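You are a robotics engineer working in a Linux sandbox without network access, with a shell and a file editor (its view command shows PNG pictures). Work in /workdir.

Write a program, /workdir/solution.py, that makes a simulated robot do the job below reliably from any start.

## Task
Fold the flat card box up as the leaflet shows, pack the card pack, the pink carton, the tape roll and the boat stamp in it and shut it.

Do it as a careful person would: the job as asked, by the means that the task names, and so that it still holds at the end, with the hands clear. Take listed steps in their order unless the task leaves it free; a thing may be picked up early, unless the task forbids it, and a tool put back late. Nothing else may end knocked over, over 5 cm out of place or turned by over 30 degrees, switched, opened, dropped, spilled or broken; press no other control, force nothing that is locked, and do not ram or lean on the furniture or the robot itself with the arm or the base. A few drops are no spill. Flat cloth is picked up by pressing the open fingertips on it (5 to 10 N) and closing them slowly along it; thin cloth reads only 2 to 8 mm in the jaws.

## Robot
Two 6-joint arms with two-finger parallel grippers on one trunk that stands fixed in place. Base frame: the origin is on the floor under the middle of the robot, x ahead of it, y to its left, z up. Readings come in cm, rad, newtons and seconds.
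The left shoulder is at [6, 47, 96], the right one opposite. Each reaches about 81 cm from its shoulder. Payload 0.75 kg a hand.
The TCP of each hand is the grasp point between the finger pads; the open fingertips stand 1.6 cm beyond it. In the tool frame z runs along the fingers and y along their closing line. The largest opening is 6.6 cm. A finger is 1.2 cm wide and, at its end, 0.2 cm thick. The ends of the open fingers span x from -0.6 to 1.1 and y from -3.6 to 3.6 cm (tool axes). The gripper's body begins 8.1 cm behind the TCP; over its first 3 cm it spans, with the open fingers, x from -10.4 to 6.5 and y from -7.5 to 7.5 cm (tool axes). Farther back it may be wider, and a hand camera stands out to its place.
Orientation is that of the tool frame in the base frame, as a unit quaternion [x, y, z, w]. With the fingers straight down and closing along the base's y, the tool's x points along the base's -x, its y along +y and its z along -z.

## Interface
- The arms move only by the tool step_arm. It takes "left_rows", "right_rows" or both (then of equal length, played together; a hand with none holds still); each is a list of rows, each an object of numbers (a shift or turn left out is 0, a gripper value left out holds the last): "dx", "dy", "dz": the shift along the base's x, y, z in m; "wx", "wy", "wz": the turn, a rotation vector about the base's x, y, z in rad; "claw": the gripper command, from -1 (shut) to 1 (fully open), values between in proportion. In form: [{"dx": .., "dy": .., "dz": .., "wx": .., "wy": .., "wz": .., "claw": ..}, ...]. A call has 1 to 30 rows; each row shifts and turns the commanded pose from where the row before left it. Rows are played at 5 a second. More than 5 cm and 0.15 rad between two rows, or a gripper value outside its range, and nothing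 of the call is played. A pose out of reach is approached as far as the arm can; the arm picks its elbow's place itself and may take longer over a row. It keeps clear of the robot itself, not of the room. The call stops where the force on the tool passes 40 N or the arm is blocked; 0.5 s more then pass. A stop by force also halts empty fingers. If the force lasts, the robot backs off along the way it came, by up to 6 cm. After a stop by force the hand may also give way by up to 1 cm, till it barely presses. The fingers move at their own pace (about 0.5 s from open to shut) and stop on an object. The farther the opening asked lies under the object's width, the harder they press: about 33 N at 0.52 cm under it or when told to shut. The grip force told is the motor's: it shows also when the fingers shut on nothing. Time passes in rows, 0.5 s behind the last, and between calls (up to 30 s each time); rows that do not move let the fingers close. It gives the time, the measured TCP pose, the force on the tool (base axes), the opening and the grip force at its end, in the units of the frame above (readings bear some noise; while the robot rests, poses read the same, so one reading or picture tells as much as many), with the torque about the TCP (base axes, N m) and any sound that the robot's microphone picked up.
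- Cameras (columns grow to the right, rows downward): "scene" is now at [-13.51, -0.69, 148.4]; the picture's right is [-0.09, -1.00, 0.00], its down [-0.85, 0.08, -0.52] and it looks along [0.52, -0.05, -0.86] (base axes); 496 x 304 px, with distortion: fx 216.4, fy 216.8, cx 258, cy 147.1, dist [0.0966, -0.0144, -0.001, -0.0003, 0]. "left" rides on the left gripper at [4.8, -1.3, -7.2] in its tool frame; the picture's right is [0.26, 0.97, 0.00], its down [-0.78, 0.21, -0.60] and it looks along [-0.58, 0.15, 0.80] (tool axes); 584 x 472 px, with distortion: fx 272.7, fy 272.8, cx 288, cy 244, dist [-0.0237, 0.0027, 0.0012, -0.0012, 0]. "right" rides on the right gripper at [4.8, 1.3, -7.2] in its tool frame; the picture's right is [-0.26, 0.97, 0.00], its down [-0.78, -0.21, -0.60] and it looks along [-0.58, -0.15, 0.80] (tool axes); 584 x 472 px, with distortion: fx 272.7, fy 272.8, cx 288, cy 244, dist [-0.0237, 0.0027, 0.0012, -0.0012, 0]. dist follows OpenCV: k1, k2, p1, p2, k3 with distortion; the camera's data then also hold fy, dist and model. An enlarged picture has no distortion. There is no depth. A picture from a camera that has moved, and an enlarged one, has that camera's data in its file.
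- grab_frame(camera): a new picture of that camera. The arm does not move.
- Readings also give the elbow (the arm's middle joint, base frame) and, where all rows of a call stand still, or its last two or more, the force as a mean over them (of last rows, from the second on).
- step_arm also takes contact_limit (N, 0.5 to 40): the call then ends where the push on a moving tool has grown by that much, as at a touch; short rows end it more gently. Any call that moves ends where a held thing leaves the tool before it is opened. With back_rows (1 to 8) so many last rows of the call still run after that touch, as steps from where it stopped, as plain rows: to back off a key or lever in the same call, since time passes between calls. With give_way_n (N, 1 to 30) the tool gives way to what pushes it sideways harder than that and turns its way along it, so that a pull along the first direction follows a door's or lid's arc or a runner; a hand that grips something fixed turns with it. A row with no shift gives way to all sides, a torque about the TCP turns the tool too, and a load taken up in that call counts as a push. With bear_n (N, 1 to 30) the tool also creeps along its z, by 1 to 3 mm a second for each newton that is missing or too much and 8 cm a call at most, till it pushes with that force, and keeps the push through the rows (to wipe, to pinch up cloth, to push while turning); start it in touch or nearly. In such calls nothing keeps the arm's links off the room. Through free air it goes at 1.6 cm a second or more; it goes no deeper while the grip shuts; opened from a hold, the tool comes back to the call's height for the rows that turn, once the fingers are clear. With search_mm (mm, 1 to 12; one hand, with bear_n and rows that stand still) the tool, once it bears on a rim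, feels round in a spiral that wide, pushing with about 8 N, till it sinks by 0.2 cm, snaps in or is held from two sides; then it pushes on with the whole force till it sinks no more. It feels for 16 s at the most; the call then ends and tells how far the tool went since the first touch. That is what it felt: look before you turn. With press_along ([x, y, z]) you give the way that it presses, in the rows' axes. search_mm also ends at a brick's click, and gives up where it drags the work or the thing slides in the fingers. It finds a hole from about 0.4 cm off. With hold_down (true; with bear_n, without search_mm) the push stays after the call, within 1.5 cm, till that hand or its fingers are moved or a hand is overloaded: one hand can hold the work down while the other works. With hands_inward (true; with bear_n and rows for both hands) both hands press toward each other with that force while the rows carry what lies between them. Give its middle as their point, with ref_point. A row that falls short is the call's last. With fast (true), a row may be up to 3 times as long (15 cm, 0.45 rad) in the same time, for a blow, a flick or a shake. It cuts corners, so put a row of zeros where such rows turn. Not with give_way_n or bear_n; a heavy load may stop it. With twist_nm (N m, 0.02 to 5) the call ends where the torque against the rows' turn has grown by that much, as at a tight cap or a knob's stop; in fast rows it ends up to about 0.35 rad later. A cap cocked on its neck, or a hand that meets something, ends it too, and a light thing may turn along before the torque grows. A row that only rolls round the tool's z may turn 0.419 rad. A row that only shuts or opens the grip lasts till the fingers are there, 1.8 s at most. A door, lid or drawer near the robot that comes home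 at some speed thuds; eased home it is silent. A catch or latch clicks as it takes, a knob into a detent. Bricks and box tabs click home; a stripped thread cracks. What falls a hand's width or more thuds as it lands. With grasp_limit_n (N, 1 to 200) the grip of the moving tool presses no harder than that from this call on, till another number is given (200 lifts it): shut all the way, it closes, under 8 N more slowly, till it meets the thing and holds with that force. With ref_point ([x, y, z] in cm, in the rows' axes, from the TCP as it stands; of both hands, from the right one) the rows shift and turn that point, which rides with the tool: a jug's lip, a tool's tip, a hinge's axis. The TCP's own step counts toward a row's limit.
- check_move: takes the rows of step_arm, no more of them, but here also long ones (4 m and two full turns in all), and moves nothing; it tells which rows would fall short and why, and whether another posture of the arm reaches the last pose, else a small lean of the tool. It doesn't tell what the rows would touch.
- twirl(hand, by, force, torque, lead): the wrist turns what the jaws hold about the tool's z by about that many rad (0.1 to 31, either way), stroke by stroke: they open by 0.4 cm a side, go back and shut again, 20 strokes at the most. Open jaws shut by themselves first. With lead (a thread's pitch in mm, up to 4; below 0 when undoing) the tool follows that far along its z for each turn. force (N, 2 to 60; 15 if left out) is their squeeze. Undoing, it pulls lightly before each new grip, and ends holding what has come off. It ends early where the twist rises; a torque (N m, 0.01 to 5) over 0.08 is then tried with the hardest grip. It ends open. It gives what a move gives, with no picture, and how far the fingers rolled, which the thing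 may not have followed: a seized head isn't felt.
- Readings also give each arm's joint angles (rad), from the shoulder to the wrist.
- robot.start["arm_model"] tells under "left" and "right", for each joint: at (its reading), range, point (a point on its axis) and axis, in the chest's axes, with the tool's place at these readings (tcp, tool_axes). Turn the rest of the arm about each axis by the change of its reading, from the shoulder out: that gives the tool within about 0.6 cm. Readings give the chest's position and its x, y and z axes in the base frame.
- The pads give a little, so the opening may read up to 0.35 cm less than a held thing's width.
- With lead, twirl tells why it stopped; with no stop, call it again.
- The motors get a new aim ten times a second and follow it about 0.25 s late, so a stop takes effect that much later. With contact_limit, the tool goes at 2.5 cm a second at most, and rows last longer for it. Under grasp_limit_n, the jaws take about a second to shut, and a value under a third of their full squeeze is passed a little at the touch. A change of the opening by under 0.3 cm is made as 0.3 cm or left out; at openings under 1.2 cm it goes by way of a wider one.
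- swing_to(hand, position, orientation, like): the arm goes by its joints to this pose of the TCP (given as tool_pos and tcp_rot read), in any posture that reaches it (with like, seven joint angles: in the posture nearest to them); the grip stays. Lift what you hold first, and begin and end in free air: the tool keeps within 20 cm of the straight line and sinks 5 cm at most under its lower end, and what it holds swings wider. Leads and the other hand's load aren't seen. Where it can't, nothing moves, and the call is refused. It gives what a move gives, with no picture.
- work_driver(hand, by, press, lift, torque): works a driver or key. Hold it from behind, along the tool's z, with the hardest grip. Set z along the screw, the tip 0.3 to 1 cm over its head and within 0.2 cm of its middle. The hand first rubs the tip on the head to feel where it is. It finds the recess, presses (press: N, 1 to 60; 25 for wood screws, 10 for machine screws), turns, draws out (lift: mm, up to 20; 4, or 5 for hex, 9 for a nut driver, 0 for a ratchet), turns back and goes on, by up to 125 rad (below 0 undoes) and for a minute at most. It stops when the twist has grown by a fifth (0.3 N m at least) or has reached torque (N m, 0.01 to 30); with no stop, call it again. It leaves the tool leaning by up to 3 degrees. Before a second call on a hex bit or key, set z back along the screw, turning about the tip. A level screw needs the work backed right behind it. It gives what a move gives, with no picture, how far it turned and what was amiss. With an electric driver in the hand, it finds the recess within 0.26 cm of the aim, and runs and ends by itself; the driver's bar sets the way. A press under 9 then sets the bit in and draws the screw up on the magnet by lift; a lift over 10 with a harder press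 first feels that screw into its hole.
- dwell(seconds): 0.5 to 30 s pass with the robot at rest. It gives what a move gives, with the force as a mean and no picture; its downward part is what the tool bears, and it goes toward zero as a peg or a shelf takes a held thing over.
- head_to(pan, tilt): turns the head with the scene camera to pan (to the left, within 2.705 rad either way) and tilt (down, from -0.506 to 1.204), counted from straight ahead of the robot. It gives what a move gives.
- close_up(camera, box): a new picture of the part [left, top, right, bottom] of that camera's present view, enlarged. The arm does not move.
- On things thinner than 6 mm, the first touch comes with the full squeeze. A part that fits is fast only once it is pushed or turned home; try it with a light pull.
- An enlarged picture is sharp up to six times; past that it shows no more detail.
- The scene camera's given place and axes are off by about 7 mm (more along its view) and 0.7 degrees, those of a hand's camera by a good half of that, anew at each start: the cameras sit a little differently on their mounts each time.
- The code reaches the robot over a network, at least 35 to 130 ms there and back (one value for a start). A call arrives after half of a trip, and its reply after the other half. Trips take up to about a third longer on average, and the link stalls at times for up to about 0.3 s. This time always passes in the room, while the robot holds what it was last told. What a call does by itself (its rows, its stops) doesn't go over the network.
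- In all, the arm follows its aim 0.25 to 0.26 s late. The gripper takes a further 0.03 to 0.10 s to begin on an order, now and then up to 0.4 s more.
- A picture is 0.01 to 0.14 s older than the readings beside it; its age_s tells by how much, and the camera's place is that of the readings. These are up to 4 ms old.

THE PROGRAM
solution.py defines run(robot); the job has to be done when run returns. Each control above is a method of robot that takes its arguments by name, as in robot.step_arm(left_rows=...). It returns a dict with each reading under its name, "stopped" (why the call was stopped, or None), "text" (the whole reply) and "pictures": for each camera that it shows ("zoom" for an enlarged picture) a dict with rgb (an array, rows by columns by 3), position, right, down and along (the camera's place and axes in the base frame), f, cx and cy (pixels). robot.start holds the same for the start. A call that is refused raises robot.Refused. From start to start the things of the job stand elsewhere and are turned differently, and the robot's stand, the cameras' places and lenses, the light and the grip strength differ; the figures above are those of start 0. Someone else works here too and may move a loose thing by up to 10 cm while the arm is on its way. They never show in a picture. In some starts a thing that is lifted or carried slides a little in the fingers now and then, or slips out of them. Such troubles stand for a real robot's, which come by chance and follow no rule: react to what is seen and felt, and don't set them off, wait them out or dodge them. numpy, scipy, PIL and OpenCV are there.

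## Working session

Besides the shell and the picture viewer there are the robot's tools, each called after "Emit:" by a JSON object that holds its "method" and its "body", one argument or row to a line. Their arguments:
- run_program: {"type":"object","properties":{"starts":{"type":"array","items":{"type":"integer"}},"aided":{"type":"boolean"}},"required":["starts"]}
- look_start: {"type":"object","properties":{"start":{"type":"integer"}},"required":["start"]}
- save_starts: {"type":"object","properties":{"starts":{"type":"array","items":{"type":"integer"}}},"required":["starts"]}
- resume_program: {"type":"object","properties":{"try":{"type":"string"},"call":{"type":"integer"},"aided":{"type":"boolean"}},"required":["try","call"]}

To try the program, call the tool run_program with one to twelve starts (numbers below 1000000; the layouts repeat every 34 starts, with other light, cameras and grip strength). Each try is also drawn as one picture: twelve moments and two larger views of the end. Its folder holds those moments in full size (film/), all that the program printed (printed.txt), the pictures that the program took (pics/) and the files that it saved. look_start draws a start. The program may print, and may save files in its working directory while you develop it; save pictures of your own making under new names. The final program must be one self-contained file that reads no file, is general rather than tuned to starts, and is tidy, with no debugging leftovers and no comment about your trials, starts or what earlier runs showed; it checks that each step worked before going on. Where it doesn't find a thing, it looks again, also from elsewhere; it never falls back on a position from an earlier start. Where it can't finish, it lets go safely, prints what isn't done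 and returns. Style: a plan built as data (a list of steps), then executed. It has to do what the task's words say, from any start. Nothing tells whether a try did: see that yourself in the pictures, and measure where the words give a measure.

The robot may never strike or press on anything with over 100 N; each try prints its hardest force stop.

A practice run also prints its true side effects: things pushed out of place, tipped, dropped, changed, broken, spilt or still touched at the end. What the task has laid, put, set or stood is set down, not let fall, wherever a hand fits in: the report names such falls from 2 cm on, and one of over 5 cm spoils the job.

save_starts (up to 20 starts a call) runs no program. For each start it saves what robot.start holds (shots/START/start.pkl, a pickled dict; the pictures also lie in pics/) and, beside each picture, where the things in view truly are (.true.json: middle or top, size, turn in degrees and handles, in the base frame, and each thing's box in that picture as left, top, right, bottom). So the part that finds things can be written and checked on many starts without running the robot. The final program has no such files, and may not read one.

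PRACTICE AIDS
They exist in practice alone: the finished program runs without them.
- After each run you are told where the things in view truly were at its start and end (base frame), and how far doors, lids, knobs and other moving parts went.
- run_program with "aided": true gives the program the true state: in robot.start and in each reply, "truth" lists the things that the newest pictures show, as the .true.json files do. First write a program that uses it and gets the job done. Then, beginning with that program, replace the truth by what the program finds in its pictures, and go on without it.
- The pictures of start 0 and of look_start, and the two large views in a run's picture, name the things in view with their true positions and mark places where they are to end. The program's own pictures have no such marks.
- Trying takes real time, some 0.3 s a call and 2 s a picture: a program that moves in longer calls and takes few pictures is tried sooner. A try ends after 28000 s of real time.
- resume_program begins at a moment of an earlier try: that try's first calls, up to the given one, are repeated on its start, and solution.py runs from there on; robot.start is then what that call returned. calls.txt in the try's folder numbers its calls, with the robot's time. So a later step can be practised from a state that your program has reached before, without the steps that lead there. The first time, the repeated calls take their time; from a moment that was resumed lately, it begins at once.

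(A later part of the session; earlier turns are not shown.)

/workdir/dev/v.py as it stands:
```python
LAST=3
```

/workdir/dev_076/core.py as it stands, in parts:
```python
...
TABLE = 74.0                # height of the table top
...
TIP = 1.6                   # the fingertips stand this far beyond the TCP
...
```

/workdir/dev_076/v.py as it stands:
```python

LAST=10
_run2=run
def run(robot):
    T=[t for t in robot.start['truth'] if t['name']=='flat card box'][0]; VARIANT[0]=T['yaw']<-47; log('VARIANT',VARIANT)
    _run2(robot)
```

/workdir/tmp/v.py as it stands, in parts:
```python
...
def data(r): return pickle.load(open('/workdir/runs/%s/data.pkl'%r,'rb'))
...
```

```bash
cd /workdir; cat dev/fold.py dev/moves.py
```

```text
# ---------------------------------------------------------------- strokes: the poses of a hand, given the box

def grip_pose(box, name, along, reach, width, skew, flip, off=0.0):
    """Jaws about a panel, the tips `reach` from its crease and `off` to its outer side."""
    c, out, normal = box.hinge(name)
    axis = cross(out, normal)
    F = about(axis, box.angles[name])
    R = F @ about(normal, skew) @ frame(-out, normal * flip)
    return at(c + axis * along + F @ (out * reach - normal * off), R, width)


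def backed(pose, by):
    return shifted(pose, -by * pose[1][:, 2])


def pin_stroke(box, name):
    def make(u, v, tilt, toward, spin):
        return [at(box.point(name, u, v, CARD / 2), leaning(heading(spin), heading(toward) * tilt))]
    return make


def pin_settings(spots):
    leans = [(0, 0)] + [(tilt, toward) for tilt in (15, 30) for toward in range(0, 360, 45)]
    return [(cost + tilt / 150, (u, v, tilt, toward, spin))
            for cost, u, v in spots for tilt, toward in leans for spin in range(0, 360, 45)]


def skews(limit, step=10):
    return [(abs(skew) / 100, (skew, flip)) for skew in range(-limit, limit + 1, step) for flip in (1, -1)]


def start_stroke(box):
    """Take the overhanging right front ear in the jaws and turn the right side up by it."""
    def make(skew, flip):
        def pose(angle, width, off=0.0):
            return grip_pose(box.folded({"right side": angle}), "right side", 9.0, 1.6, width, skew, flip, off)
        return [backed(pose(45, 6, 2), 4), pose(45, 6, 2), pose(45, 2.5, 0.6), pose(45, 0)] + \
               [pose(angle, 0) for angle in (60, 75, 90, 100, 85, 70, 52)] + [pose(52, 3), backed(pose(52, 3), 5)]
    return make


def wall_stroke(name, along, boxes, reach=2.0):
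    """Take a wall in the jaws, lead it through these states of the box and let go."""
    def make(skew, flip):
        def pose(box, width):
            low = np.clip((75 - box.angles[name]) / 25, 0, 1)
            return grip_pose(box, name, along, reach, width, skew, flip, -0.33 if name == "front wall" else -0.22 * low * width)
        return [backed(pose(boxes[0], 3), 4), pose(boxes[0], 3)] + [pose(box, 0) for box in boxes] + \
               [pose(boxes[-1], 2), backed(pose(boxes[-1], 2), 5)]
    return make


def hinged(box, name, by):
    """The box with that panel left where it is and all the rest turned up about its crease."""
    c, out, normal = box.hinge(name)
    F = about(cross(out, normal), -by)
    return Box(c + F @ (box.middle - c), F @ box.axes, dict(box.angles, **{name: box.angles[name] + by}))


def press_stroke(box, name, length):
    """One finger pad pushes a raised panel over, and its tip lays it flat."""
    c, out, normal = box.hinge(name)
    axis, start = cross(out, normal), box.angles[name] - 8

    def make(along, first, last, skew, flip):
        def pose(angle):
            lean = np.interp(angle, [45, 110], [first, last])
            L, F = about(axis, -lean), about(axis, angle)
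            way = L @ -normal if angle < 90 - lean else F @ -out
            edge = c + axis * along + F @ (out * length - normal * CARD / 2)
            point = edge + way * min(np.interp(angle, [40, 70], [1.3, 0.9]), (edge[2] - TABLE - 0.45) / max(0.1, -way[2]))
            return at(point, L @ about(out, skew) @ frame(-normal, out * flip), 4.0, flip)
        poses = [pose(angle) for angle in np.linspace(start, 136, int((136 - start) / 12) + 2)]
        return [shifted(poses[0], out * 1.2)] + poses
    return make


def ear_stroke(box, name):
    """One fingertip drags an ear round, low down so that the side wall stays up; then the jaws pinch the two together."""
    crease, out = PANELS[name][1:3]
    inward, out, up = box.axes @ (-np.sign(crease[0]), 0, 0), box.axes @ out, box.axes[:, 2]
    foot, radius = box.point("floor", np.sign(crease[0]) * HALF_U, crease[1]), 4.1 if "front" in name else 3.4
    spin = cross(out, inward)

    def make(skew, last, flip):
        def pose(angle):
            late, F = np.interp(angle, [48, 90], [0, 1]), about(spin, np.clip(angle, -25, 25))
            R = leaning(inward * flip, (1 - late) * F @ (skew * out - 31 * inward) + late * (skew * out - last * inward))
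            width = np.interp(angle, [45, 90], [0, 6])
            height = max(np.interp(angle, [0, 90], [1.1, 1.5]), 1.1 + width * flip * R[2, 1])
            return at(foot + radius * about(spin, angle) @ out + up * height, R, width, flip)
        first = min(box.angles[name], 100) - 30
        poses = [pose(angle) for angle in np.linspace(first, 130, int((130 - first) / 15) + 2)]
        return poses + [at(foot - out * 3.0 + inward * 0.3 + up * height, poses[-1][1], width) for height, width in ((1.6, 3.5), (1.6, 0.0), (1.6, 2.0), (6.6, 2.0))]
    return make


FRONT = ("front wall", "wall top", "inner wall")
# The wall's top is creased first, while the wall lies flat: a wall that stood up straight would push the ears in.
HEM = [(12, 8, 6), (15, 26, 10), (14, 45, 12), (6, 68, 12), (2, 86, 12), (0, 100, 12), (0, 70, 6), (0, 45, 3)]
HOIST = [(3, 66, 5), (20, 66, 5), (40, 57, 4), (54, 50, 2), (42, 52, 3), (30, 53, 3)]
ROLL = [(38, 62, 5), (50, 70, 7), (63, 74, 8), (73, 77, 9), (81, 79, 10), (86, 82, 12), (87, 85, 14), (88, 85, 19), (88, 86, 30), (88, 88, 42), (88, 88, 54)]


def front_at(box, angles):
    return box.folded(dict(zip(FRONT, angles)))


def front_axes(box, lean, skew, flip):
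    """Tool axes with the jaws across the front wall and the fingers pointing down and into the box."""
    U, V, W = box.axes.T
    return about(U, lean) @ about(V, skew) @ frame(-W, V * flip)


def hem_stroke(box):
    """The shut fingers get under the overhanging inner wall and push it up and over."""
    now = [box.angles[name] for name in FRONT]

    def make(u, first, skew, flip):
        def pose(angles):
            total, bent = sum(angles), front_at(box, angles)
            lean = np.interp(total, [26, 55, 75, 85], [first, 24, 14, 8])
            R, edge = front_axes(box, lean, skew, flip), bent.point("inner wall", u, -15.85, -CARD / 2)
            if total < 110 - lean:      # the card's edge lies on the finger's slanting back
                return at(edge + np.interp(total, [55, 85], [1.5, 1.8]) * R[:, 2] - 0.5 * flip * R[:, 1], R)
            return at(edge + 1.7 * bent.place("inner wall")[0][:, 1], R)
        poses, off = [pose(now)] + [pose(angles) for angles in HEM if sum(angles) > min(sum(now) + 8, 47)], -2.5 * box.axes[:, 1]
        return [shifted(poses[0], off)] + poses + [shifted(poses[-1], off / 2)]
    return make


def hoist_stroke(box):
    """Take the slanting inner wall in the jaws and lift the front wall by it."""
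    def make(along, skew, flip):
        def pose(state, width):
            return grip_pose(state, "inner wall", along, 2.2, width, skew, flip)
        last = pose(front_at(box, HOIST[-1]), 3)
        return [backed(pose(box, 3), 4), pose(box, 3), pose(box, 0)] + [pose(front_at(box, angles), 0) for angles in HOIST] + [last, backed(last, 4)]
    return make


def roll_stroke(box):
    """One finger pushes the inner wall over and down into the box; then the jaws pinch it to the front wall, low down."""
    V, now = box.axes[:, 1], [box.angles[name] for name in FRONT]

    def make(u, last, skew, flip):
        def pose(angles):
            total, bent = sum(angles), front_at(box, angles)
            inset = np.interp(total, [140, 185, 192, 204, 218, 230], [1.7, 1.1, 0.95, 0.85, 0.6, 0.3])
            point = bent.point("inner wall", u, -15.85 + inset, -CARD / 2)
            R = front_axes(box, np.interp(total, [120, 160, 190], [27, last, 0]), skew, flip)
            return at(point, R, np.interp(total, [120, 170, 185, 192, 204, 218, 230], [0, 5.8, 5.4, 4.5, 4.2, 4.0, 3.6]), flip)

        def span(wall, width):
            """The jaws span a wall that is rolled already, the outer finger on its face."""
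            point = box.folded({"front wall": wall}).point("front wall", u, -HALF_V - 3.1, -CARD / 2)
            return at(point, front_axes(box, 20, skew, flip), width, -flip)

        if now[1] + now[2] > 80:
            wide = shifted(span(now[0], OPEN), -V * 1.2)
            poses = [backed(wide, 4), wide] + [span(angle, OPEN) for angle in np.linspace(now[0], 88, 3)]
            poses += [backed(span(88, OPEN), 0.3), backed(span(88, 4.1), 0.3)] + [pose(angles) for angles in ROLL[-3:]]
        else:
            poses = [shifted(pose(now), -V * 2.5), pose(now)] + [pose(angles) for angles in ROLL if sum(angles) > sum(now) + 8]
        return poses + [at(box.point("floor", u, v, 0.5), poses[-1][1], width) for v, width in ((-5.5, 3.0), (-5.95, 2.0), (-6.35, 0.0))]
    return make


def click_stroke(box):
    """The lower fingertip of the slightly open jaws comes down on the front wall's top; the second pose is where it strives to."""
    def make(u, tilt, toward, spin):
        R = leaning(heading(box.yaw + spin), heading(box.yaw + toward) * tilt)
        return [at(box.point("floor", u, -6.45, WALL + height), R, 1.2, -np.sign(R[2, 1])) for height in (0.35, -1.0)]
    return make


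def tipped(box, by):
    """The box tipped forward over the foot of its front wall."""
    F, foot = about(box.axes[:, 0], by), box.point("floor", 0, -HALF_V)
    return Box(foot + F @ (box.middle - foot), F @ box.axes, box.angles)


def lift_stroke(box, first):
    """Take the raised lid's end in the jaws and stand the back wall up by it, pulling so that the lid stays straight."""
    def make(along, skew, flip):
        def pose(angle, width, pull=0.0):
            return grip_pose(box.folded({"back wall": angle, "lid": 0}), "lid", along, 10.3 + pull, width, skew, flip)
        return [backed(pose(first, OPEN), 9), pose(first, OPEN), pose(first + 4, 0)] + \
               [pose(angle, 0, 0.7) for angle in (first + 10, 75, 88, 99)] + [pose(angle, 0, 0.3) for angle in (80, 65, 50)] + \
               [pose(50, 3), backed(pose(50, 3), 7)]
    return make


def bend_stroke(box, name, last):
    """Take a wing or the flap of the lid in the jaws, turn it about its crease and let it spring back."""
    def make(along, skew, flip, lid):
        def pose(angle, width):
            back = box.angles["back wall"] + lid * np.clip(angle / last, 0, 1)
            return grip_pose(box.folded({name: angle, "back wall": back}), name, along, 1.8, width, skew, flip)
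        first, rest = box.angles[name], 0.565 * last - 2
        return [backed(pose(first, 4), 6), pose(first, 4)] + [pose(angle, 0) for angle in np.linspace(first, last, 8)] + \
               [pose(angle, 0) for angle in np.linspace(last, rest, 4)[1:]] + [pose(rest, 2), backed(pose(rest, 2), 6)]
    return make


def pinch_stroke(box, name):
    """One finger lies behind the lid, the other on the rim of a wing or the flap: shutting, they crease it sharply."""
    def make(along, skew, flip, behind, upright):
        lift = max(0, upright - box.angles["back wall"] - box.angles["lid"])

        def pose(angle, wider, raised=1.0):
            c, out, normal = box.folded({key: box.angles[key] + raised * lift / 2 for key in ("back wall", "lid")}).hinge(name)
            axis = cross(out, normal)
            back = c + axis * along - out * behind - normal * CARD / 2
            span = c + axis * along + about(axis, angle) @ (out * 3.45 - normal * CARD / 2) - back
            tilt = np.degrees(np.arctan2(span @ out, span @ normal)) - 8 * np.cos(np.radians(skew))
            F = about(axis, -max(0, tilt - (1 - raised) * lift * (name == "lid flap")))
            R, width = F @ about(normal, skew) @ frame(-out, normal * flip), np.clip(span @ F @ normal + wider, 0, OPEN)
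            return at(back - F @ normal * max(0, wider) / 2 * (1 - raised * (lift > 0)), R, width, -flip)
        first = box.angles[name]
        last = pose(175, -1)
        return [backed(pose(first, 1.4, 0), 6), pose(first, 1.4, 0), pose(first, 1.0, 0.5), pose(first, 0.6)] + \
               [pose(angle, -0.3) for angle in np.linspace(first + 5, 160, 7)] + [last, last] + \
               [pose(angle, 0) for angle in (160, 145, 130, 115, 100)] + [pose(90, 1.2, 0.5), backed(pose(90, 1.2, 0.5), 6)]
    return make


TUCK = [(63, 60), (64, 76), (65, 92), (66, 104), (68, 112), (72, 112), (76, 110)]


def shut_stroke(box):
    """The shut fingers push the lid up and over. Then the jaws open: one finger stays on the lid, one backs the back wall."""
    U, V, W = box.axes.T
    back, lid = box.angles["back wall"], box.angles["lid"]

    def make(u, skew, flip):
        def axes(lean):
            return about(U, -lean) @ frame(-W, V * flip) @ about((0, 1, 0), skew)

        def push(back, lid, off=0.0):
            total = back + lid
            bent, v = box.folded({"back wall": back, "lid": lid}), 10.98 + np.interp(total, [70, 110], [10.3, 7.5])
            point = bent.point("lid", u, v, -np.interp(total, [45, 75], [1.3, 0.2]) - off)
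            return at(point, axes(np.interp(total, [110, 150], [50, 15])))

        def straddle(lid, behind=CARD / 2, below=0.9):
            slope = np.radians(90 - lid)
            lean = slope + np.arcsin((CARD / 2 - behind * np.sin(slope) + below * np.cos(slope)) / OPEN)
            return at(box.point("floor", u, HALF_V + behind, WALL - below), axes(np.degrees(lean)), OPEN, flip)

        totals = [total for total in range(50, 151, 10) if total > back + lid + 4]
        backs = np.interp(totals, [back + lid, 115, 130], [back, 80, 90])
        first = push(back, lid, 1.2)
        return [backed(first, 6), first] + [push(b, total - b) for b, total in zip(backs, totals)] + \
               [straddle(62, 0.9, -1.5), straddle(62, 1.0, 0.7)] + [straddle(lid) for lid, _ in TUCK + [(80, 0), (86, 0)]]
    return make


def tuck_stroke(box):
    """The fingertips first bear on the front wall's top, then push the flap in behind it."""
    U, V, W = box.axes.T

    def make(u, lean, skew, flip):
        R = about(U, lean) @ about(V, skew) @ frame(-W, V * flip)

        def pose(lid, flap, off=0.0):
            bent = box.folded({"back wall": 90, "lid": lid, "lid flap": max(flap, box.angles["lid flap"])})
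            return at(bent.point("lid flap", u, 25.5, -CARD / 2 - 0.1 - off), R)
        hold = at(box.point("floor", u, -6.25, WALL + CARD / 2), R, 1.2, flip)
        return [hold, backed(hold, 5), pose(*TUCK[0], 1.5)] + [pose(*angles) for angles in TUCK]
    return make


# ---------------------------------------------------------------- plain moves

PARK = {"left": np.array([29.0, 37.0, 96.0]), "right": np.array([28.0, -33.0, 96.0])}
WORK = np.array([35.0, 5.0, TABLE])      # the middle of the place where both hands reach


def natural(hand, point, spin=0.0, more=0.0):
    """Tool axes that lean toward the shoulder only as far as the reach needs, and so many degrees more."""
    back = (hand.arm.shoulder - point) * (1, 1, 0)
    lean = np.clip((np.linalg.norm(back) - 55) * 2.6 + more, 0, 45)
    return leaning(about(UP, spin) @ cross(back, UP), unit(back) * lean)


def park(bot):
    """Both hands go out of the scene camera's way and turn their own cameras to the work; the higher one first, if it can."""
    def go(hand):
        place = PARK[hand.side]
        away = unit((place - WORK) * (1, 1, 0))
        if np.linalg.norm(hand.pose[0] - place) > 3:
            travel(hand, (place, leaning(cross(away, UP), away * 36), OPEN), bot.box)

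    lower, higher = sorted(bot.hands, key=lambda hand: hand.pose[0][2])
    with suppress(Trouble):
        go(higher)
    go(lower)
    go(higher)


def lead(hand, way, step=0.8, free=False):
    """Follow the poses; where the opening changes much, the hand waits for its fingers."""
    poses, width = [], hand.aim[2]
    for pose in way:
        poses += [pose] * (3 if abs(pose[2] - width) > 1.4 else 1)
        width = pose[2]
    if hand.move(poses, step, 0.08, free):
        raise Trouble(f"the {hand.side} hand was stopped")


def seize(hand, way):
    """Follow the poses, the last of which shuts the jaws on card."""
    lead(hand, way)
    if not 0.1 < hand.opening < 1.3:
        raise Trouble(f"the card isn't in the {hand.side} hand's jaws")


def nudge(hand, pose, rows=1):
    """Go to a pose while the jaws work on card, which may slip in them or keep the arm from going all the way."""
    for _ in range(3):
        stopped = hand.move([pose] * (3 if abs(pose[2] - hand.aim[2]) > 1.4 else rows), 0.9, 0.08)
        if not stopped:
            break
        if "held thing" not in stopped and "out of reach" not in stopped:
            raise Trouble(f"the {hand.side} hand was stopped")


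def knead(hand, way, rows=2):
    """Follow the poses one by one, each from where the hand has truly got to."""
    for pose in way:
        nudge(hand, pose, rows)
        hand.resume()


def urge(hand, way, most=0.07):
    """Follow the poses against a resistance: the command runs ahead by what the hand falls short."""
    for pose in way:
        for _ in range(3):
            nudge(hand, pose)
            hand.push = np.clip(hand.push + 0.8 * (hand.arm.joints(*pose[:2]) - hand.q), -most, most)
            if np.linalg.norm(hand.pose[0] - pose[0]) < 0.45:
                break


def urge_both(bot, lefts, rights, most=0.07):
    """As `urge`, for the two hands at once."""
    for goals in zip(lefts, rights):
        goals = dict(zip((bot.left, bot.right), goals))
        for _ in range(3):
            stopped = bot.step({hand: hand.rows(between([hand.aim, goal], 0.6, 0.06)) for hand, goal in goals.items()})
            if stopped and "held thing" not in stopped:
                raise Trouble("the hands were stopped")
            for hand, goal in goals.items():
                hand.push = np.clip(hand.push + 0.8 * (hand.arm.joints(*goal[:2]) - hand.q), -most, most)
            if all(np.linalg.norm(hand.pose[0] - goal[0]) < 0.3 for hand, goal in goals.items()):
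                break


def ease(hand):
    """Take the push out of the command."""
    hand.push, hand.aim = np.zeros(6), (*hand.pose, hand.aim[2])


def settle(hand, pose):
    for _ in range(4):
        lead(hand, [pose], 1.0, True)
        if np.linalg.norm(hand.pose[0] - pose[0]) < 0.15:
            break


def hover(hand, pose, box, height=6.0):
    travel(hand, hand.arm.reined(shifted(pose, UP * height)), box)


def alight(hand, pose):
    lead(hand, [shifted(pose, UP * 2)], 3.0, True)
    settle(hand, pose)


def bear(hand, newtons, direction=-UP, **options):
    """Creep on till the fingertips push that hard in this direction."""
    beyond = hand.arm.give(hand.q, direction * (newtons + 3))
    hand.bot.step({hand: STILL * 10}, bear_n=newtons, press_along=unit(beyond).tolist(), **options)
    hand.command = (hand.command[0] + beyond, hand.command[1])


def pin(hand, pose, newtons=14):
    """From above the pose, set the fingertips down and keep them pushing."""
    alight(hand, shifted(pose, UP * 0.6))
    bear(hand, newtons, hold_down=True)


def rise(hand, by=7.0, way=None):
    """Draw the hand off; card that has been caught on a finger may slip from it."""
    p, R = hand.pose
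    way = unit(UP - R[:, 2]) if way is None else way
    poses = [(p + way * d, R, hand.aim[2]) for d in (0.1, 0.5, 1.2)] + [hand.arm.reined((p + way * by, R, hand.aim[2]))]
    if hand.move(poses, 3.0, 0.08, True):
        lead(hand, poses[-1:], 3.0, True)


def draw(bot, ways, newtons):
    """The hands bear on what lies under them and draw it over the table along their ways."""
    for hand, way in ways.items():
        alight(hand, shifted(way[0], UP * 0.6))

    def play(rows):
        if bot.step(rows, bear_n=newtons, press_along=[0, 0, -1]):
            raise Trouble("the hands were stopped")

    play(dict.fromkeys(ways, STILL * 8))
    offs = {hand: hand.pose[0] - way[0][0] for hand, way in ways.items()}
    for first in (1, -1):
        play({hand: hand.rows([shifted(pose, offs[hand]) for pose in way[first:]]) for hand, way in ways.items()})
    for hand in ways:
        rise(hand)


def let_go(bot):
    """Whatever the hands are at: open them a little and draw them up and back, gripping ones first."""
    for hand in sorted(bot.hands, key=lambda hand: -hand.opening):
        p, R = hand.pose
        if p[2] < TABLE + 21:
            ease(hand)
            width, way = min(OPEN, hand.opening + 3), unit(UP - 2 * R[:, 2])
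            for pose in [(p, R, width)] * 2 + [(p + way, R, width)] + [hand.arm.reined((p + way * d, R, width)) for d in (4, 8)]:
                with suppress(Trouble):
                    hand.move([pose, pose], 1.5)
```

```bash
cd /workdir; cat dev/looks.py dev/main.py dev/dbg.py dev/room.py
```

```text
# ---------------------------------------------------------------- looking

HEAD_POSES = [(0.12, 0.97), (0.5, 0.9), (-0.3, 0.9), (0.12, 0.7)]
SEEN = 0.5                  # a fit of the box counts from this agreement on


def scene(bot, points=None, margin=0.0):
    """The scene camera's view with the arms left out; enlarged, if points are given, to these and a margin (cm)."""
    if points is None:
        picture = bot.call("grab_frame", camera="scene")["pictures"]["scene"]
    else:
        pixels, size = bot.wide.project(points), np.array(bot.wide.clear.shape[::-1])
        margin *= bot.wide.f / np.linalg.norm(points.mean(0) - bot.wide.position)
        corners = np.clip(pixels.min(0) - margin, 0, size - 30), np.clip(pixels.max(0) + margin, 30, size)
        picture = bot.call("close_up", camera="scene", box=[int(c) for c in np.concatenate(corners)])["pictures"]["zoom"]
    view = View(picture)
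    view.position, view.axes = view.position + bot.scene_shift, bot.scene_turn @ view.axes
    for hand in bot.hands:
        view.hide_spheres(hand.balls)
    if points is None:
        bot.wide = view
    return view


def hide_box(view, box):
    for name in PANELS:
        R, t = box.place(name)
        view.hide(PANELS[name][3] @ R.T + t, int(1.2 * view.f / np.linalg.norm(box.middle - view.position)) + 1)
    return view


def note_room(bot):
    """Note the table's edge and all that is not the box."""
    view = hide_box(scene(bot), bot.box)
    if not bot.board_home:
        bot.inward, bot.edge = table_edge(view)
    bot.things = clutter(view, bot.inward, bot.edge)


def find_blank(bot):
    for pan, tilt in HEAD_POSES:
        bot.call("head_to", pan=pan, tilt=tilt)
        bot.scene_shift, bot.scene_turn = np.zeros(3), np.eye(3)
        box = search_box(scene(bot), Box(WORK + UP * CARD / 2, np.eye(3)), 30, range(0, 360, 4))
        view = scene(bot, box.dots(), 5)
        box = refine([view], box, (), (12, 8, 5, 3, 3))
        log('   blank', box.middle, box.yaw, agreement([view], box))  # dbg
        if agreement([view], box) > 0.45:
            return box
    raise Trouble("the flat box is nowhere to be seen")


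def survey(bot):
    """Find the blank, and learn from pictures of it how the arms and the cameras truly stand."""
    park(bot)
    first = bot.box = find_blank(bot)
    note_room(bot)
    shots = []
    for hand in bot.hands:
        for pose in viewpoints(hand, first, 8):
            with suppress(Trouble):
                travel(hand, pose, first)
                shots.append(Shot(hand))
        park(bot)
    view = scene(bot, first.dots(), 5)
    box, agreeing = fit_hands(bot.hands, shots, first)
    keep_data('shots', [(s.hand.side, s.picture, s.reading, s.opening, s.other) for s in shots], first)  # dbg
    if agreeing < 5 or agreement([view], first) < 0.45:
        raise Trouble("the pictures of the flat box don't agree")
    position, axes = view.position, view.axes
    fit_camera(view, box, (30, 20, 12, 6, 4, 3, 3), (0.9, 0.015))
    if agreement([view], box) < SEEN:
        raise Trouble("the scene camera doesn't bear the hands' cameras out")
    bot.box, bot.scene_shift, bot.scene_turn = box, view.position - position, view.axes @ axes.T
    note_room(bot)
    bot.board_home = find_board(bot)


def views_of(bot, boxes, margin):
    return [scene(bot, np.vstack([box.dots() for box in boxes]), margin)] + [Shot(hand).view() for hand in bot.hands]


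def look(bot, guesses, loose):
    """Find the box anew. The first guess is what is expected; the loose creases may have changed."""
    if bot.clicks >= 2 and "front wall" not in loose:
        guesses, loose = [guess.folded(ROLLED) for guess in guesses], [name for name in loose if name not in ROLLED]
    if not attempt(bot, park):
        park(bot)
    starts = guesses
    for margin in (3, 8, 12):
        views = views_of(bot, starts, margin)
        box = fit_box(views, starts, loose)
        note_look(bot, views, starts, loose, box)  # dbg
        if agreement(views, box) > SEEN and min(np.linalg.norm(box.middle - start.middle) for start in starts) < margin:
            bot.box = box.folded(ROLLED) if bot.clicks >= 2 and box.angles["front wall"] > 70 else box
            return
        wide = scene(bot)
        starts = [search_box(wide, guess, 18, range(-90, 91, 4)) for guess in guesses + [guesses[0].folded(box.angles)]]
    raise Trouble("the box is not to be made out")


def confirm(bot):
    """With the hands on their way: is the box still where it was seen?"""
    views = views_of(bot, [bot.box], 3)
    log('   confirm %.2f' % agreement(views, bot.box))  # dbg
    if agreement(views, bot.box) < 0.42:
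        raise Trouble("the box has moved")


def find_board(bot):
    view = hide_box(scene(bot), bot.box)
    if bot.board:
        score, board = search_board(view, bot.board.foot, 22, bot.board.yaw + np.arange(-44, 45, 2))
    else:
        score, board = search_board(view, WORK + (15, -10, 0), 30, np.arange(0, 180, 2))
    log('   board %.2f' % score, board.foot, board.yaw)  # dbg
    if score < 0.2:
        raise Trouble("the board with the goods is not to be seen")
    bot.board = board
    return board


def find_good(bot, name):
    """Look for a thing on and about the board, then about the box, then from above with the hands' cameras."""
    park(bot)
    board, best = find_board(bot), (-np.inf,)
    for hand, around in [(None, board.foot), (None, bot.box.middle), (bot.right, board.foot), (bot.left, bot.box.middle)]:
        if hand:
            above = np.r_[around[:2], TABLE + 20] + 8 * unit((hand.arm.shoulder - around) * (1, 1, 0))
            travel(hand, (above, natural(hand, above), OPEN), bot.box)
        view = Shot(hand).view() if hand else scene(bot, around[None], 23)
        best = max(best, search_good(view, name, around, 20, board), key=lambda found: found[0])
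        note_good(bot, view, *best)  # dbg
        if best[0] > 0.78:
            return best[1]
    if best[0] < 0.6:
        raise Trouble(f"the {name} is nowhere to be seen")
    return best[1]


def seen_again(hand, good):
    """A thing as it shows now, with the hand above it, near where it is thought to be."""
    views = Shot(hand).view(5), scene(hand.bot, good.foot[None], 8)
    sightings = [sighted(view, good) for view in views]
    for view, (score, seen) in zip(views, sightings): note_good(hand.bot, view, score, seen)  # dbg
    score, seen = max(sightings, key=lambda sighting: sighting[0])
    if score < 0.55 or np.abs(seen.foot - good.foot).max() > 1.3:
        raise Trouble(f"the {good.name} isn't where it should be")
    return seen


# ---------------------------------------------------------------- the plan

# Where the box stands for a step: its middle's distance from the table's edge and along it, and its yaw from the edge.
Station = namedtuple("Station", "inset along yaw play")
EAR_OVER_EDGE = Station(7.8, 19.0, -7, 1.0)
SIDES_ON_TABLE = Station(12.0, 19.5, -5, 2.0)
SQUARE = Station(15.5, 21.0, -10, 2.0)
ASKEW = Station(19.0, 19.0, 86, 2.0)
FRONT_OVER_EDGE = Station(10.5, 23.5, 23, 1.5)
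FACING = Station(11.5, 23.3, 28, 2.5)

NEAR_BY = [(a, b, c) for a in (-2, 2) for b in (-4, 0, 4) for c in (-12, 0, 12)]

# `shapes` are the angles that a step may leave, the wanted ones first; `check` tells whether it has worked.
Step = namedtuple("Step", "what station action arguments shapes loose check")
SIDES, LID = ("right side", "left side"), ("back wall", "lid")
SPRUNG = [dict(zip(FRONT, angles)) for angles in ((50, 42, 62), (48, 48, 5))]
HEMMED = [dict(zip(FRONT, angles)) for angles in ((1, 52, 3), (20, 20, 1))]
SHUT = [dict(zip(LID + ("lid flap",), angles)) for angles in ((88, 89, 89), (77, 54, 70), (46, 45, 60), (46, 20, 55))]


def reached(**least):
    return lambda bot: all(bot.box.angles[name.replace("_", " ")] > angle for name, angle in least.items())


def folding(what, station, action, side, name, rest, least, loose, *more):
    return Step(f"{what} the {name}", station, action, (side, name, *more), [{name: rest}], loose + (name,), reached(**{name: least}))


def standing(side):
    name, ears = side + " side", (side + " front ear", side + " back ear")
    return Step("stand up the " + name, SQUARE, press_side, (side, name), [{name: 89, **dict.fromkeys(ears, -38)}], SIDES + ears, reached(**{name: 72}))


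def packing(name):
    return Step(f"pack the {name}", FACING, pack, (name,), [{}], (), lambda bot: name in bot.done)


def lid_down(least):
    return lambda bot: bot.box.angles["back wall"] > 82 and bot.box.angles["back wall"] + bot.box.angles["lid"] > least


PLAN = [
    Step("lift the right side", EAR_OVER_EDGE, start_side, (), [{"right side": 50}], SIDES[:1], reached(right_side=35)),
    Step("lift the left side", SIDES_ON_TABLE, start_left_side, (), [{"left side": 25}], SIDES, reached(left_side=13)),
    *map(standing, ("right", "left")),
    folding("fold in", SQUARE, fold_ear, "right", "right front ear", 90, 72, SIDES),
    folding("fold in", SQUARE, fold_ear, "left", "left back ear", 90, 72, SIDES),
    folding("fold in", ASKEW, fold_ear, "right", "left front ear", 90, 72, SIDES),
    folding("fold in", ASKEW, fold_ear, "left", "right back ear", 90, 72, SIDES),
    Step("crease the front wall's top", FRONT_OVER_EDGE, hem_front, (), HEMMED, FRONT, lambda bot: sum(bot.box.angles[name] for name in FRONT) > 40),
    Step("lift the front wall", FRONT_OVER_EDGE, hoist_front, (), [{"front wall": 25}], FRONT, reached(front_wall=14)),
    Step("roll the front wall and lock its tabs", FRONT_OVER_EDGE, roll_front, (), [ROLLED] + SPRUNG,
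         ("front wall", "inner wall") + SIDES, lambda bot: bot.clicks >= 2 and bot.box.angles["front wall"] > 70),
    Step("raise the back wall", FACING, raise_back, (), [{"back wall": 29, "lid": 19}], LID, reached(back_wall=18)),
    folding("bend", FACING, bend, "left", "left lid wing", 68, 50, LID, 130),
    folding("bend", FACING, bend, "left", "right lid wing", 68, 50, LID, 130),
    folding("crease", FACING, crease, "left", "left lid wing", 92, 82, LID),
    folding("crease", FACING, crease, "left", "right lid wing", 92, 82, LID),
    folding("bend", FACING, bend, "left", "lid flap", 58, 45, LID, 120),
    Step("draw the board with the goods nearer", FACING, fetch_board, (), [{}], (), lambda bot: board_reach(bot, bot.board.foot) < 55),
    *map(packing, GOODS),
    Step("put the board back", None, return_board, (), [{}], (), board_is_home),
    Step("shut the lid", FACING, shut, (), SHUT, LID + ("lid flap",), lid_down(168)),
    Step("press the lid home", None, press_lid, (), [{"back wall": 90, "lid": 90}], LID, lambda bot: "lid" in bot.done and lid_down(175)(bot)),
]


def effort(bot, step, box):
    """What a step would cost with the box standing so."""
    try:
        return next(step.action(bot, box, *step.arguments))
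    except Trouble:
        return np.inf


def best_stand(bot, step):
    """The box at the step's station, or near it where the hands have more room; and what the step costs there."""
    along, (inset, place, yaw, _) = cross(bot.inward, UP), step.station
    best, least = None, (np.inf, np.inf)
    for far, more in ((0, [(0, 0, 0)]), (0.1, np.r_[np.diag((2, 2.5, 10)), -np.diag((2, 2.5, 10))]), (0.2, NEAR_BY)):
        if least[0] < far + 0.45:
            break
        for a, b, c in more:
            middle = bot.inward * (bot.edge + inset + a * (step.station is not EAR_OVER_EDGE)) + along * (place + b) + UP * (TABLE + CARD / 2)
            box = fitted_in(bot, bot.box.moved(middle, np.degrees(np.arctan2(along[1], along[0])) + yaw + c))
            cost = effort(bot, step, box)
            if best is None or cost + far < least[0]:
                best, least = box, (cost + far, cost)
    return best, least[1]


def bring(bot, step):
    """Move the box to where the step can be done."""
    for _ in range(7):
        box, (goal, cost) = bot.box, best_stand(bot, step)
        off = max(np.linalg.norm(goal.middle - box.middle), abs(wrapped(goal.yaw - box.yaw)) / 4)
        if off < 0.7 or off < step.station.play and effort(bot, step, box) < max(0.6, cost + 0.2):
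            return
        log('  bring', goal.middle[:2], round(goal.yaw), 'cost %.2f' % cost)  # dbg
        attempt(bot, carry if max(box.angles[name] for name in SIDES) > 35 else slide, goal)
        look(bot, [goal, box], SIDES)
        note_room(bot)


def work(bot, step):
    """An action first yields what it will cost, and then goes on to do its work."""
    list(step.action(bot, bot.box, *step.arguments))


def attempt(bot, action, *arguments):
    """Do something; if it goes wrong, get the hands clear and say what happened."""
    try:
        action(bot, *arguments)
    except (Trouble, bot.robot.Refused) as trouble:
        print(f"Letting go: {trouble}.")
        log('  TROUBLE', trouble)  # dbg
        let_go(bot)
        return False
    return True


def perform(bot, step, tries=4):
    for _ in range(tries):
        if step.check(bot):
            return
        log('STEP', step.what, bot.n)  # dbg
        if step.station:
            bring(bot, step)
        attempt(bot, work, step)
        look(bot, [bot.box.folded(shape) for shape in step.shapes] + [bot.box] * any(step.shapes), step.loose)
    if not step.check(bot):
        raise Trouble("it has failed again and again")


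def run(robot):
    bot, left_to_do = Bot(robot, robot.start["arm_model"]), list(PLAN)
    try:
        if not any(attempt(bot, survey) for _ in range(3)):
            raise Trouble("the flat box can't be measured")
        while left_to_do:
            perform(bot, left_to_do[0])
            left_to_do.pop(0)
        print("The box is folded, packed and shut.")
    except (Trouble, robot.Refused) as trouble:
        let_go(bot)
        print(f"Stopped: {trouble}. Not done: " + "; ".join(step.what for step in left_to_do))


import pickle, time, traceback
np.set_printoptions(precision=2, suppress=True, linewidth=200, legacy='1.25')
LOG=open('log.txt','w'); DATA=[]; TRUTH={}; FRESH=set(); T0=time.time(); VERBOSE=[0]; SPENT={}
def log(*a): print(*a,file=LOG,flush=True)
def note(r):
    if r.get('truth'): FRESH.clear()
    for t in r.get('truth') or []: n=t['name'].replace('flat card box ',''); TRUTH[n]=t; FRESH.add(n)
_call=Bot.call; Bot.n=0
def call(self,name,**k):
    t=time.time(); r=_call(self,name,**k); note(r); self.n+=1; u=SPENT.setdefault(name,[0,0]); u[0]+=1; u[1]+=time.time()-t
    if r.get('stopped'): log('   STOP',self.n,r['stopped'][:90])
    for k_ in r:
        if 'allow' not in k_ and 'so far' not in k_ and 'heard' not in k_ and not k_.startswith(('left_','right_','chest','head','time','pict','text','truth','stopped')) and name=='step_arm': log('   KEY',self.n,k_[:40],str(r[k_])[:110])
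    for line in r.get('text','').split('\n'):
        if 'heard' in line: log('   SOUND',self.n,line[:100])
    if name=='step_arm':
        DATA.append(dict(tag='move',n=self.n,truth=dict(TRUTH),stop=r.get('stopped'),hands={h.side:dict(aim=h.aim,pose=h.pose,w=h.opening,grip=h.grip,force=h.force) for h in self.hands if h.side+'_rows' in k},box=self.box and (self.box.middle,self.box.axes,self.box.angles)))
    return r
Bot.call=call
SHORT={k:''.join(w[0] for w in k.split()) for k in CREASES}; SHORT['lid']='lid'; SHORT['lid flap']='flap'
def pack_view(v): return dict(rgb=v.rgb.astype(np.uint8),clear=v.clear.copy(),f=v.f,centre=v.centre,position=v.position,axes=v.axes)
def keep_data(tag,data,box): DATA.append(dict(tag=tag,data=data,box=(box.middle,box.axes,box.angles),truth=dict(TRUTH)))
def state(b):
    return dict(errors=[h.errors for h in b.hands],sag=[h.sag for h in b.hands],band=[h.band for h in b.hands],build=[h.build for h in b.hands],
        box=(b.box.middle,b.box.axes,b.box.angles),things=b.things,boards=[x and (x.foot,x.yaw) for x in (b.board,b.board_home)],
        plain={k:getattr(b,k) for k in ('scene_shift','scene_turn','inward','edge','clicks')},packed=sorted(b.done))
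OFF=[None]
def note_look(b,views,guesses,loose,X):
    DATA.append(dict(tag='look',n=b.n,views=[pack_view(v) for v in views],guesses=[(g.middle,g.axes,g.angles) for g in guesses],loose=loose,box=(X.middle,X.axes,X.angles),truth=dict(TRUTH)))
    T=TRUTH.get('flat card box'); e=''
    if T: e='err %s %.0f'%(np.round((X.middle-T['centre'])[:2],1),wrapped(X.yaw-T['yaw']))+(' TILT %s'%T['tilt'] if T['tilt']>1 else '')
    ang=' '.join('%s:%d'%(SHORT[k],round(X.angles[k]))+('(%d)'%round(TRUTH[k]['now']) if k in TRUTH and abs(TRUTH[k]['now']-X.angles[k])>3.5 else '') for k in CREASES if k in loose or (k in TRUTH and abs(TRUTH[k]['now']-X.angles[k])>8))
    log('  look',b.n,'%.2f'%agreement(views,X),np.round(X.middle[:2],1),'%.0f'%X.yaw,e,ang)
def note_good(b,view,score,g):
    T=TRUTH.get(g.name); e='err %s %.0f'%(np.round(g.foot+UP*g.size[2]/2-T['centre'],1),wrapped(g.yaw-T['yaw'],90)) if T else ''
    log('   good',b.n,g.name,'%.2f'%score,np.round(g.foot,1),round(g.yaw),e)
    if view: DATA.append(dict(tag='good',views=[pack_view(view)],truth=dict(TRUTH),name=g.name))
def shot(b):
    if VERBOSE[0]:
        v=scene(b,b.box.dots(),3); DATA.append(dict(tag='busy',n=b.n,views=[pack_view(v)],truth=dict(TRUTH)))
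def work(b,step):
    for c in step.action(b,b.box,*step.arguments): log('   cost %.2f'%c,*(CHOSE if c else ()))
_perform=perform
def perform(b,step,*a):
    if 'LAST' in globals() and not 'N' in vars(b) and PLAN.index(step)>LAST or b.last['time_s']>4200: raise Trouble('dev stop')
    DATA.append(dict(tag='state',n=b.n,step=PLAN.index(step),state=state(b))); _perform(b,step,*a)
_run=run
def resume(robot,S,first,last):
    b=Bot(robot,MODEL); note(robot.start); b.n=b.N=N0
    for h,e,s,d,u in zip(b.hands,S['errors'],S['sag'],S['band'],S['build']):
        h.build=(np.array(u[0]),np.array(u[1])); h.motors=Arm(*h.build); h.sag,h.band=np.array(s),np.array(d); h.correct(np.array(e)); h.restart()
    b.box=Box(*S['box']); b.things=np.array(S['things']); b.board,b.board_home=[x and Good('board',*x) for x in S['boards']]; b.done=set(S['packed'])
    for k,v in S['plain'].items(): setattr(b,k,np.array(v) if isinstance(v,list) else v)
    scene(b)
    if 'job' in globals(): return job(b)
    for step in PLAN[first:last]: perform(b,step)
def run(robot):
    try:
        if 'RESUME' in globals() and robot.start['time_s']>1: resume(robot,*RESUME)
        else: _run(robot)
    except Exception: log(traceback.format_exc()[-900:])
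    finally:
        log('end',round(time.time()-T0),'cpu',round(time.process_time()),{k:(a,round(b)) for k,(a,b) in SPENT.items()}); pickle.dump(DATA,open('data.pkl','wb'))
MODEL={"left": {"point": [[6.0, 47.0, -4.81], [6.0, 47.0, 0.0], [6.0, 47.0, 0.0], [18.39, 34.64, 25.08], [32.44, 20.62, 22.64], [39.47, 13.61, 21.42], [39.38, 13.74, 10.95]], "tcp": [39.31, 13.86, 1.45]}, "right": {"point": [[6.0, -47.0, -4.8], [6.0, -47.0, 0.0], [6.0, -47.0, 0.0], [4.34, -45.46, 30.5], [18.59, -58.69, 25.8], [25.71, -65.31, 23.46], [25.54, -65.18, 12.98]], "tcp": [25.38, -65.07, 3.49]}}


# ---------------------------------------------------------------- the table and what else is on it

def table_edge(view):
    """The table's front edge: the direction into the table, and how far along it the edge lies."""
    tone = np.float32(np.clip(view.rgb.sum(2) / view.table.sum() * 1.3, 0, 1) * np.clip(1.4 - 4 * np.abs(view.warm), 0, 1))
    offsets, best = np.arange(0, 36, 0.1), (-np.inf,)
    for degrees in np.arange(33, 57, 0.5):
        inward = heading(degrees)
        points = offsets[:, None, None] * inward + np.arange(10, 60, 0.5)[:, None] * cross(inward, UP) + UP * TABLE
        pixels = view.project(points)
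        shown, tones = open_to(view, points) & (pick(view.warm, pixels) < 0.6), pick(tone, pixels)
        steps = (np.maximum(0, tones[8:] - tones[:-8]) * shown[8:]).sum(1)
        if steps.max() > best[0]:
            best = steps.max(), inward, offsets[steps.argmax() + 4]
    if best[0] < 5:
        raise Trouble("the table's edge is not to be seen")
    return best[1:]


def clutter(view, inward, edge):
    """Points of what lies on the table. The leaflet, large and white, is taken to rise from its rim."""
    cells = grid((55, 15), 50, 0.5, TABLE + 0.9)
    rgb, warm = (pick(image, view.project(cells)) for image in (view.rgb, view.warm))
    shown = open_to(view, cells) & (cells @ inward > edge + 1)
    near = np.linalg.norm(cells[..., :2] - (35, 10), axis=2) < 48
    table = np.percentile(rgb[shown & near & (np.abs(warm) < 0.3)], 60, axis=0)
    white = np.uint8(shown & ((rgb / table).min(2) > 1.3))
    coloured = np.uint8(shown & (np.abs(warm) > 0.5) & (rgb.max(2) > 0.6 * table.max()))
    tall = np.zeros_like(white)
    for outline in cv2.findContours(cv2.morphologyEx(white, cv2.MORPH_CLOSE, np.ones((3, 3))), cv2.RETR_EXTERNAL, cv2.CHAIN_APPROX_SIMPLE)[0]:
        if cv2.contourArea(outline) > 400:
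            cv2.fillConvexPoly(tall, cv2.convexHull(outline), 1)
    rise = np.minimum(0.35 * cv2.distanceTransform(tall, cv2.DIST_L2, 3), 20)[..., None]
    points = cells + (view.position - cells) * rise / (view.position[2] - TABLE)
    taken = (tall | cv2.morphologyEx(coloured | white, cv2.MORPH_OPEN, np.ones((4, 4)))) > 0
    return np.vstack([points[::3, ::3][(taken & near)[::3, ::3]], NOWHERE])
```

```bash
cd /workdir; cat tmp/s2.py; ls runs | tail -25; python3 tmp/s2.py 078 2>&1 | head -60
```

```text
exec(open('/workdir/tmp/v.py').read())
import glob
for r in sys.argv[1:]:
 for r in sorted(glob.glob('/workdir/runs/%s*'%r)):
  r=r.split('/')[-1]; D=[d for d in data(r) if d['tag']=='move']; line=[]
  for side in ('right','left'):
    out=[]; n=side+' side'; last=None
    for i,d in enumerate(D):
        T=d['truth']
        if n in T and T[n]['now']>140 and side in d['hands']:
            h=d['hands'][side]; out.append('%.0f F%.0f%s'%(T[n]['now'],np.linalg.norm(h['force']),'!' if d['stop'] else '')); last=i
    if last: line.append(' '.join(out)+' -> %.1f'%D[last+3]['truth'][n]['now'])
  print(r,' || '.join(line))
075_start9
076_start0
076_start11
076_start14
076_start16
076_start17
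076_start2
076_start3
076_start5
076_start6
076_start9
077_start0
077_start3
077_start5
077_start6
078_start0
078_start10
078_start16
078_start17
078_start18
078_start3
078_start30
078_start5
078_start6
078_start9
078_start0 152 F21 162 F34 162 F37 -> 93.8 || 151 F21 162 F36 162 F33 -> 93.6
078_start10 
078_start16 152 F19 162 F36 162 F37 -> 94.0 || 152 F19 162 F33 162 F34 -> 93.9
078_start17 152 F20 162 F34 162 F37 -> 93.7 || 150 F22 162 F36 160 F9! -> 91.0
078_start18 152 F21 162 F32 162 F36 -> 93.7 || 152 F20 162 F31 162 F34 -> 93.6
078_start3 153 F20 162 F34 162 F35 -> 94.1 || 150 F23 160 F8! 159 F8! -> 92.7
078_start30 
078_start5 154 F19 162 F37 162 F36 -> 94.2 || 149 F23 162 F39 160 F9! -> 90.1
078_start6 154 F20 162 F35 162 F35 -> 93.9 || 149 F24 161 F40 159 F7! -> 89.6
078_start9 151 F24 162 F36 162 F37 -> 94.0 || 152 F20 159 F7! 160 F9! -> 93.4
```

```bash
cd /workdir; cat tmp/m2.py; cat tmp/p2.py; cat tmp/ed.py; cat tmp/rs.py; cat lg.sh; cat b.sh
```

```text
exec(open('/workdir/tmp/v.py').read())
# compact: only rows where the named angles change by >=thr
r=sys.argv[1]; a,b=int(sys.argv[2]),int(sys.argv[3]); thr=float(sys.argv[4]) if len(sys.argv)>4 else 3
names=(sys.argv[5] if len(sys.argv)>5 else "front wall,wall top,inner wall,right front ear,left front ear,right side,left side").split(',')
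last=None; ls=None
for d in data(r):
    if d['tag']=='move' and a<=d['n']<=b:
        T=d["truth"]; X=Box(*d["box"]); G=lambda p:(p-X.middle)@X.axes; V=lambda p:p@X.axes
        A=np.array([T[n]["now"] if n in T else -999 for n in names]); B=T['flat card box']; B0=globals().get('B0') or B; sh=V(np.array(B['centre'])-B0['centre'])
        if last is None or np.abs(A-last).max()>=thr or d['stop'] or ls!=list(d['hands']):
            last=A; ls=list(d['hands'])
            s=' '.join('%s %s w%.1f F%s'%(k[0],','.join('%.1f'%x for x in G(h['pose'][0]+TIP*h['pose'][1][:,2])-sh),h['w'],','.join('%d'%x for x in V(h['force']))) for k,h in d['hands'].items())
            print(d['n'],s,'| %.1f %d %d |'%(sh[1],wrapped(B['yaw']-B0['yaw']),B['tilt']),' '.join('%.0f'%x for x in A),(d['stop'] or '')[32:50])
# offline bot from a saved state: st(run,step)
import os; os.environ['MODS']='core box sight calib room pack spot plan fold moves looks steps main'
exec(open('/workdir/tmp/l1.py').read())
def log(*a): print(*a)
class Rb: pass
def offline(i=1):
    s,T=start(i); rb=Rb(); rb.start=dict(s); b=Bot(rb,s['arm_model']); return b
def put(h,pose):
    p,R=h.motors.pose(h.arm.joints(*pose[:2])); L=h.bot.last; L[h.side+'_tool_pos']=p; L[h.side+'_tcp_rot']=Rotation.from_matrix(R).as_quat(); h.restart()
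def parked(b):
    for h in b.hands:
        away=unit((PARK[h.side]-WORK)*(1,1,0)); put(h,(PARK[h.side],leaning(cross(away,UP),away*36)))
def st(run,step):
    r=os.path.basename(sorted(glob.glob('/workdir/runs/%s*'%run))[0]); S=[d for d in data(r) if d['tag']=='state' and d['step']==step][0]['state']; b=offline()
    for h,e,u in zip(b.hands,S['errors'],S['build']): h.build=u; h.motors=Arm(*u); h.correct(e)
    b.box=Box(*S['box']); b.things=S['things']; b.board,b.board_home=[x and Good('board',*x) for x in S['boards']]
    for k,v in S['plain'].items(): setattr(b,k,v)
    parked(b); return b
def station(b,s):
    along=cross(b.inward,UP); m=b.inward*(b.edge+s.inset)+along*s.along+UP*(TABLE+CARD/2)
    return fitted_in(b,b.box.moved(m,np.degrees(np.arctan2(along[1],along[0]))+s.yaw))
def sub(f,old,new):
    s=open('/workdir/dev/'+f).read(); assert s.count(old)==1,(f,s.count(old),old); open('/workdir/dev/'+f,'w').write(s.replace(old,new))
def fn(f,name,new):
    """replace a top-level def/class"""
    import re
    s=open('/workdir/dev/'+f).read(); m=re.search(r'^(def|class) %s\b.*?(?=^\S|\Z)'%name,s,re.S|re.M); assert m,(f,name)
    body=m.group(0); tail=body[len(body.rstrip('\n')):]
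    open('/workdir/dev/'+f,'w').write(s[:m.start()]+(new.strip('\n')+tail if new else '')+s[m.end():])
# usage: rs.py run step [last]  -> writes dev/r.py with the state saved before that step, prints the call number
import sys,pickle,glob,numpy as np
np.set_printoptions(threshold=10**7,legacy='1.25')
r=sorted(glob.glob('/workdir/runs/%s*'%sys.argv[1]))[0]; D=pickle.load(open(r+'/data.pkl','rb')); k=int(sys.argv[2])
d=[d for d in D if d['tag']=='state' and d['step']==k][0]
def plain(x):
    if isinstance(x,np.ndarray): return np.round(x,6).tolist()
    if isinstance(x,dict): return {a:plain(b) for a,b in x.items()}
    if isinstance(x,(list,tuple)): return [plain(a) for a in x]
    if isinstance(x,np.generic): return x.item()
    return x
open('/workdir/dev/r.py','w').write('\nRESUME=%r\nN0=%d\n'%((plain(d['state']),int(sys.argv[4]) if len(sys.argv)>4 else k,int(sys.argv[3]) if len(sys.argv)>3 else 99),d['n']))
print(r,'call',d['n'])
d=/workdir/runs/$1; [ -d $d ] || d=$(ls -d /workdir/runs/${1}* | head -1); cat $d/log.txt | grep -v "stops so far\|confirm\|board 0\|cost 0.00$" | cut -c1-${2:-150}
cd /workdir; F=""; for n in "$@"; do F="$F dev/$n.py"; done; cat $F > solution.py; python3 -m py_compile solution.py
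```

```bash
cd /workdir; cat > tmp/s3.py <<'E'
exec(open('/workdir/tmp/v.py').read())
import glob
for r in sys.argv[1:]:
 for r in sorted(glob.glob('/workdir/runs/%s*'%r)):
  r=r.split('/')[-1]; D=[d for d in data(r) if d['tag']=='move']; line=[]
  for side in ('right','left'):
    out=[]; n=side+' side'; last=None
    for i,d in enumerate(D):
        T=d['truth']
        if n in T and T[n]['now']>140 and side in d['hands']:
            h=d['hands'][side]; p,R=h['pose']; z=min((p+R@(0,s*h['w']/2,TIP))[2] for s in (-1,1))-TABLE
            out.append('%.0f F%.0f z%.2f%s'%(T[n]['now'],np.linalg.norm(h['force']),z,'!' if d['stop'] else '')); last=i
    if last: line.append(', '.join(out)+' -> %.1f'%D[last+3]['truth'][n]['now'])
  print(r,' || '.join(line))
E
python3 tmp/s3.py 078 077 076_start1
```

```text
078_start0 152 F21 z1.96, 162 F34 z1.50, 162 F37 z1.50 -> 93.8 || 151 F21 z1.77, 162 F36 z1.19, 162 F33 z1.20 -> 93.6
078_start10 
078_start16 152 F19 z1.92, 162 F36 z1.44, 162 F37 z1.45 -> 94.0 || 152 F19 z1.86, 162 F33 z1.18, 162 F34 z1.18 -> 93.9
078_start17 152 F20 z1.89, 162 F34 z1.39, 162 F37 z1.39 -> 93.7 || 150 F22 z1.98, 162 F36 z1.22, 160 F9 z1.37! -> 91.0
078_start18 152 F21 z2.03, 162 F32 z1.50, 162 F36 z1.50 -> 93.7 || 152 F20 z1.74, 162 F31 z1.28, 162 F34 z1.27 -> 93.6
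078_start3 153 F20 z1.89, 162 F34 z1.49, 162 F35 z1.49 -> 94.1 || 150 F23 z1.93, 160 F8 z1.25!, 159 F8 z1.33! -> 92.7
078_start30 
078_start5 154 F19 z1.99, 162 F37 z1.59, 162 F36 z1.59 -> 94.2 || 149 F23 z1.96, 162 F39 z1.17, 160 F9 z1.31! -> 90.1
078_start6 154 F20 z1.86, 162 F35 z1.41, 162 F35 z1.42 -> 93.9 || 149 F24 z1.77, 161 F40 z1.19, 159 F7 z1.33! -> 89.6
078_start9 151 F24 z1.85, 162 F36 z1.35, 162 F37 z1.34 -> 94.0 || 152 F20 z1.85, 159 F7 z1.41!, 160 F9 z1.40! -> 93.4
077_start0 153 F20 z1.95, 159 F8 z1.64!, 162 F37 z1.54 -> 93.9 || 153 F21 z1.75, 160 F9 z1.33!, 160 F9 z1.35! -> 92.9
077_start3 151 F20 z2.02, 162 F38 z1.49, 159 F6 z1.63! -> 92.1 || 150 F22 z1.95, 159 F8 z1.36!, 160 F13 z1.29! -> 91.7
077_start5 154 F19 z1.80, 162 F37 z1.43, 159 F7 z1.59! -> 92.3 || 151 F21 z1.96, 160 F8 z1.40!, 160 F8 z1.46! -> 90.8
077_start6 154 F20 z1.88, 160 F5 z1.58!, 162 F38 z1.51 -> 93.4 || 150 F23 z1.90, 159 F7 z1.41!, 160 F10 z1.38! -> 91.6
076_start11 152 F21 z1.94 -> 80.1 || 151 F21 z1.84 -> 79.5
076_start14 153 F20 z1.89 -> 81.0 || 153 F21 z1.88 -> 80.4
076_start16 152 F19 z1.93 -> 80.2 || 156 F17 z1.67 -> 81.5
076_start17 154 F19 z1.89 -> 80.7 || 149 F23 z2.01 -> 78.2
```

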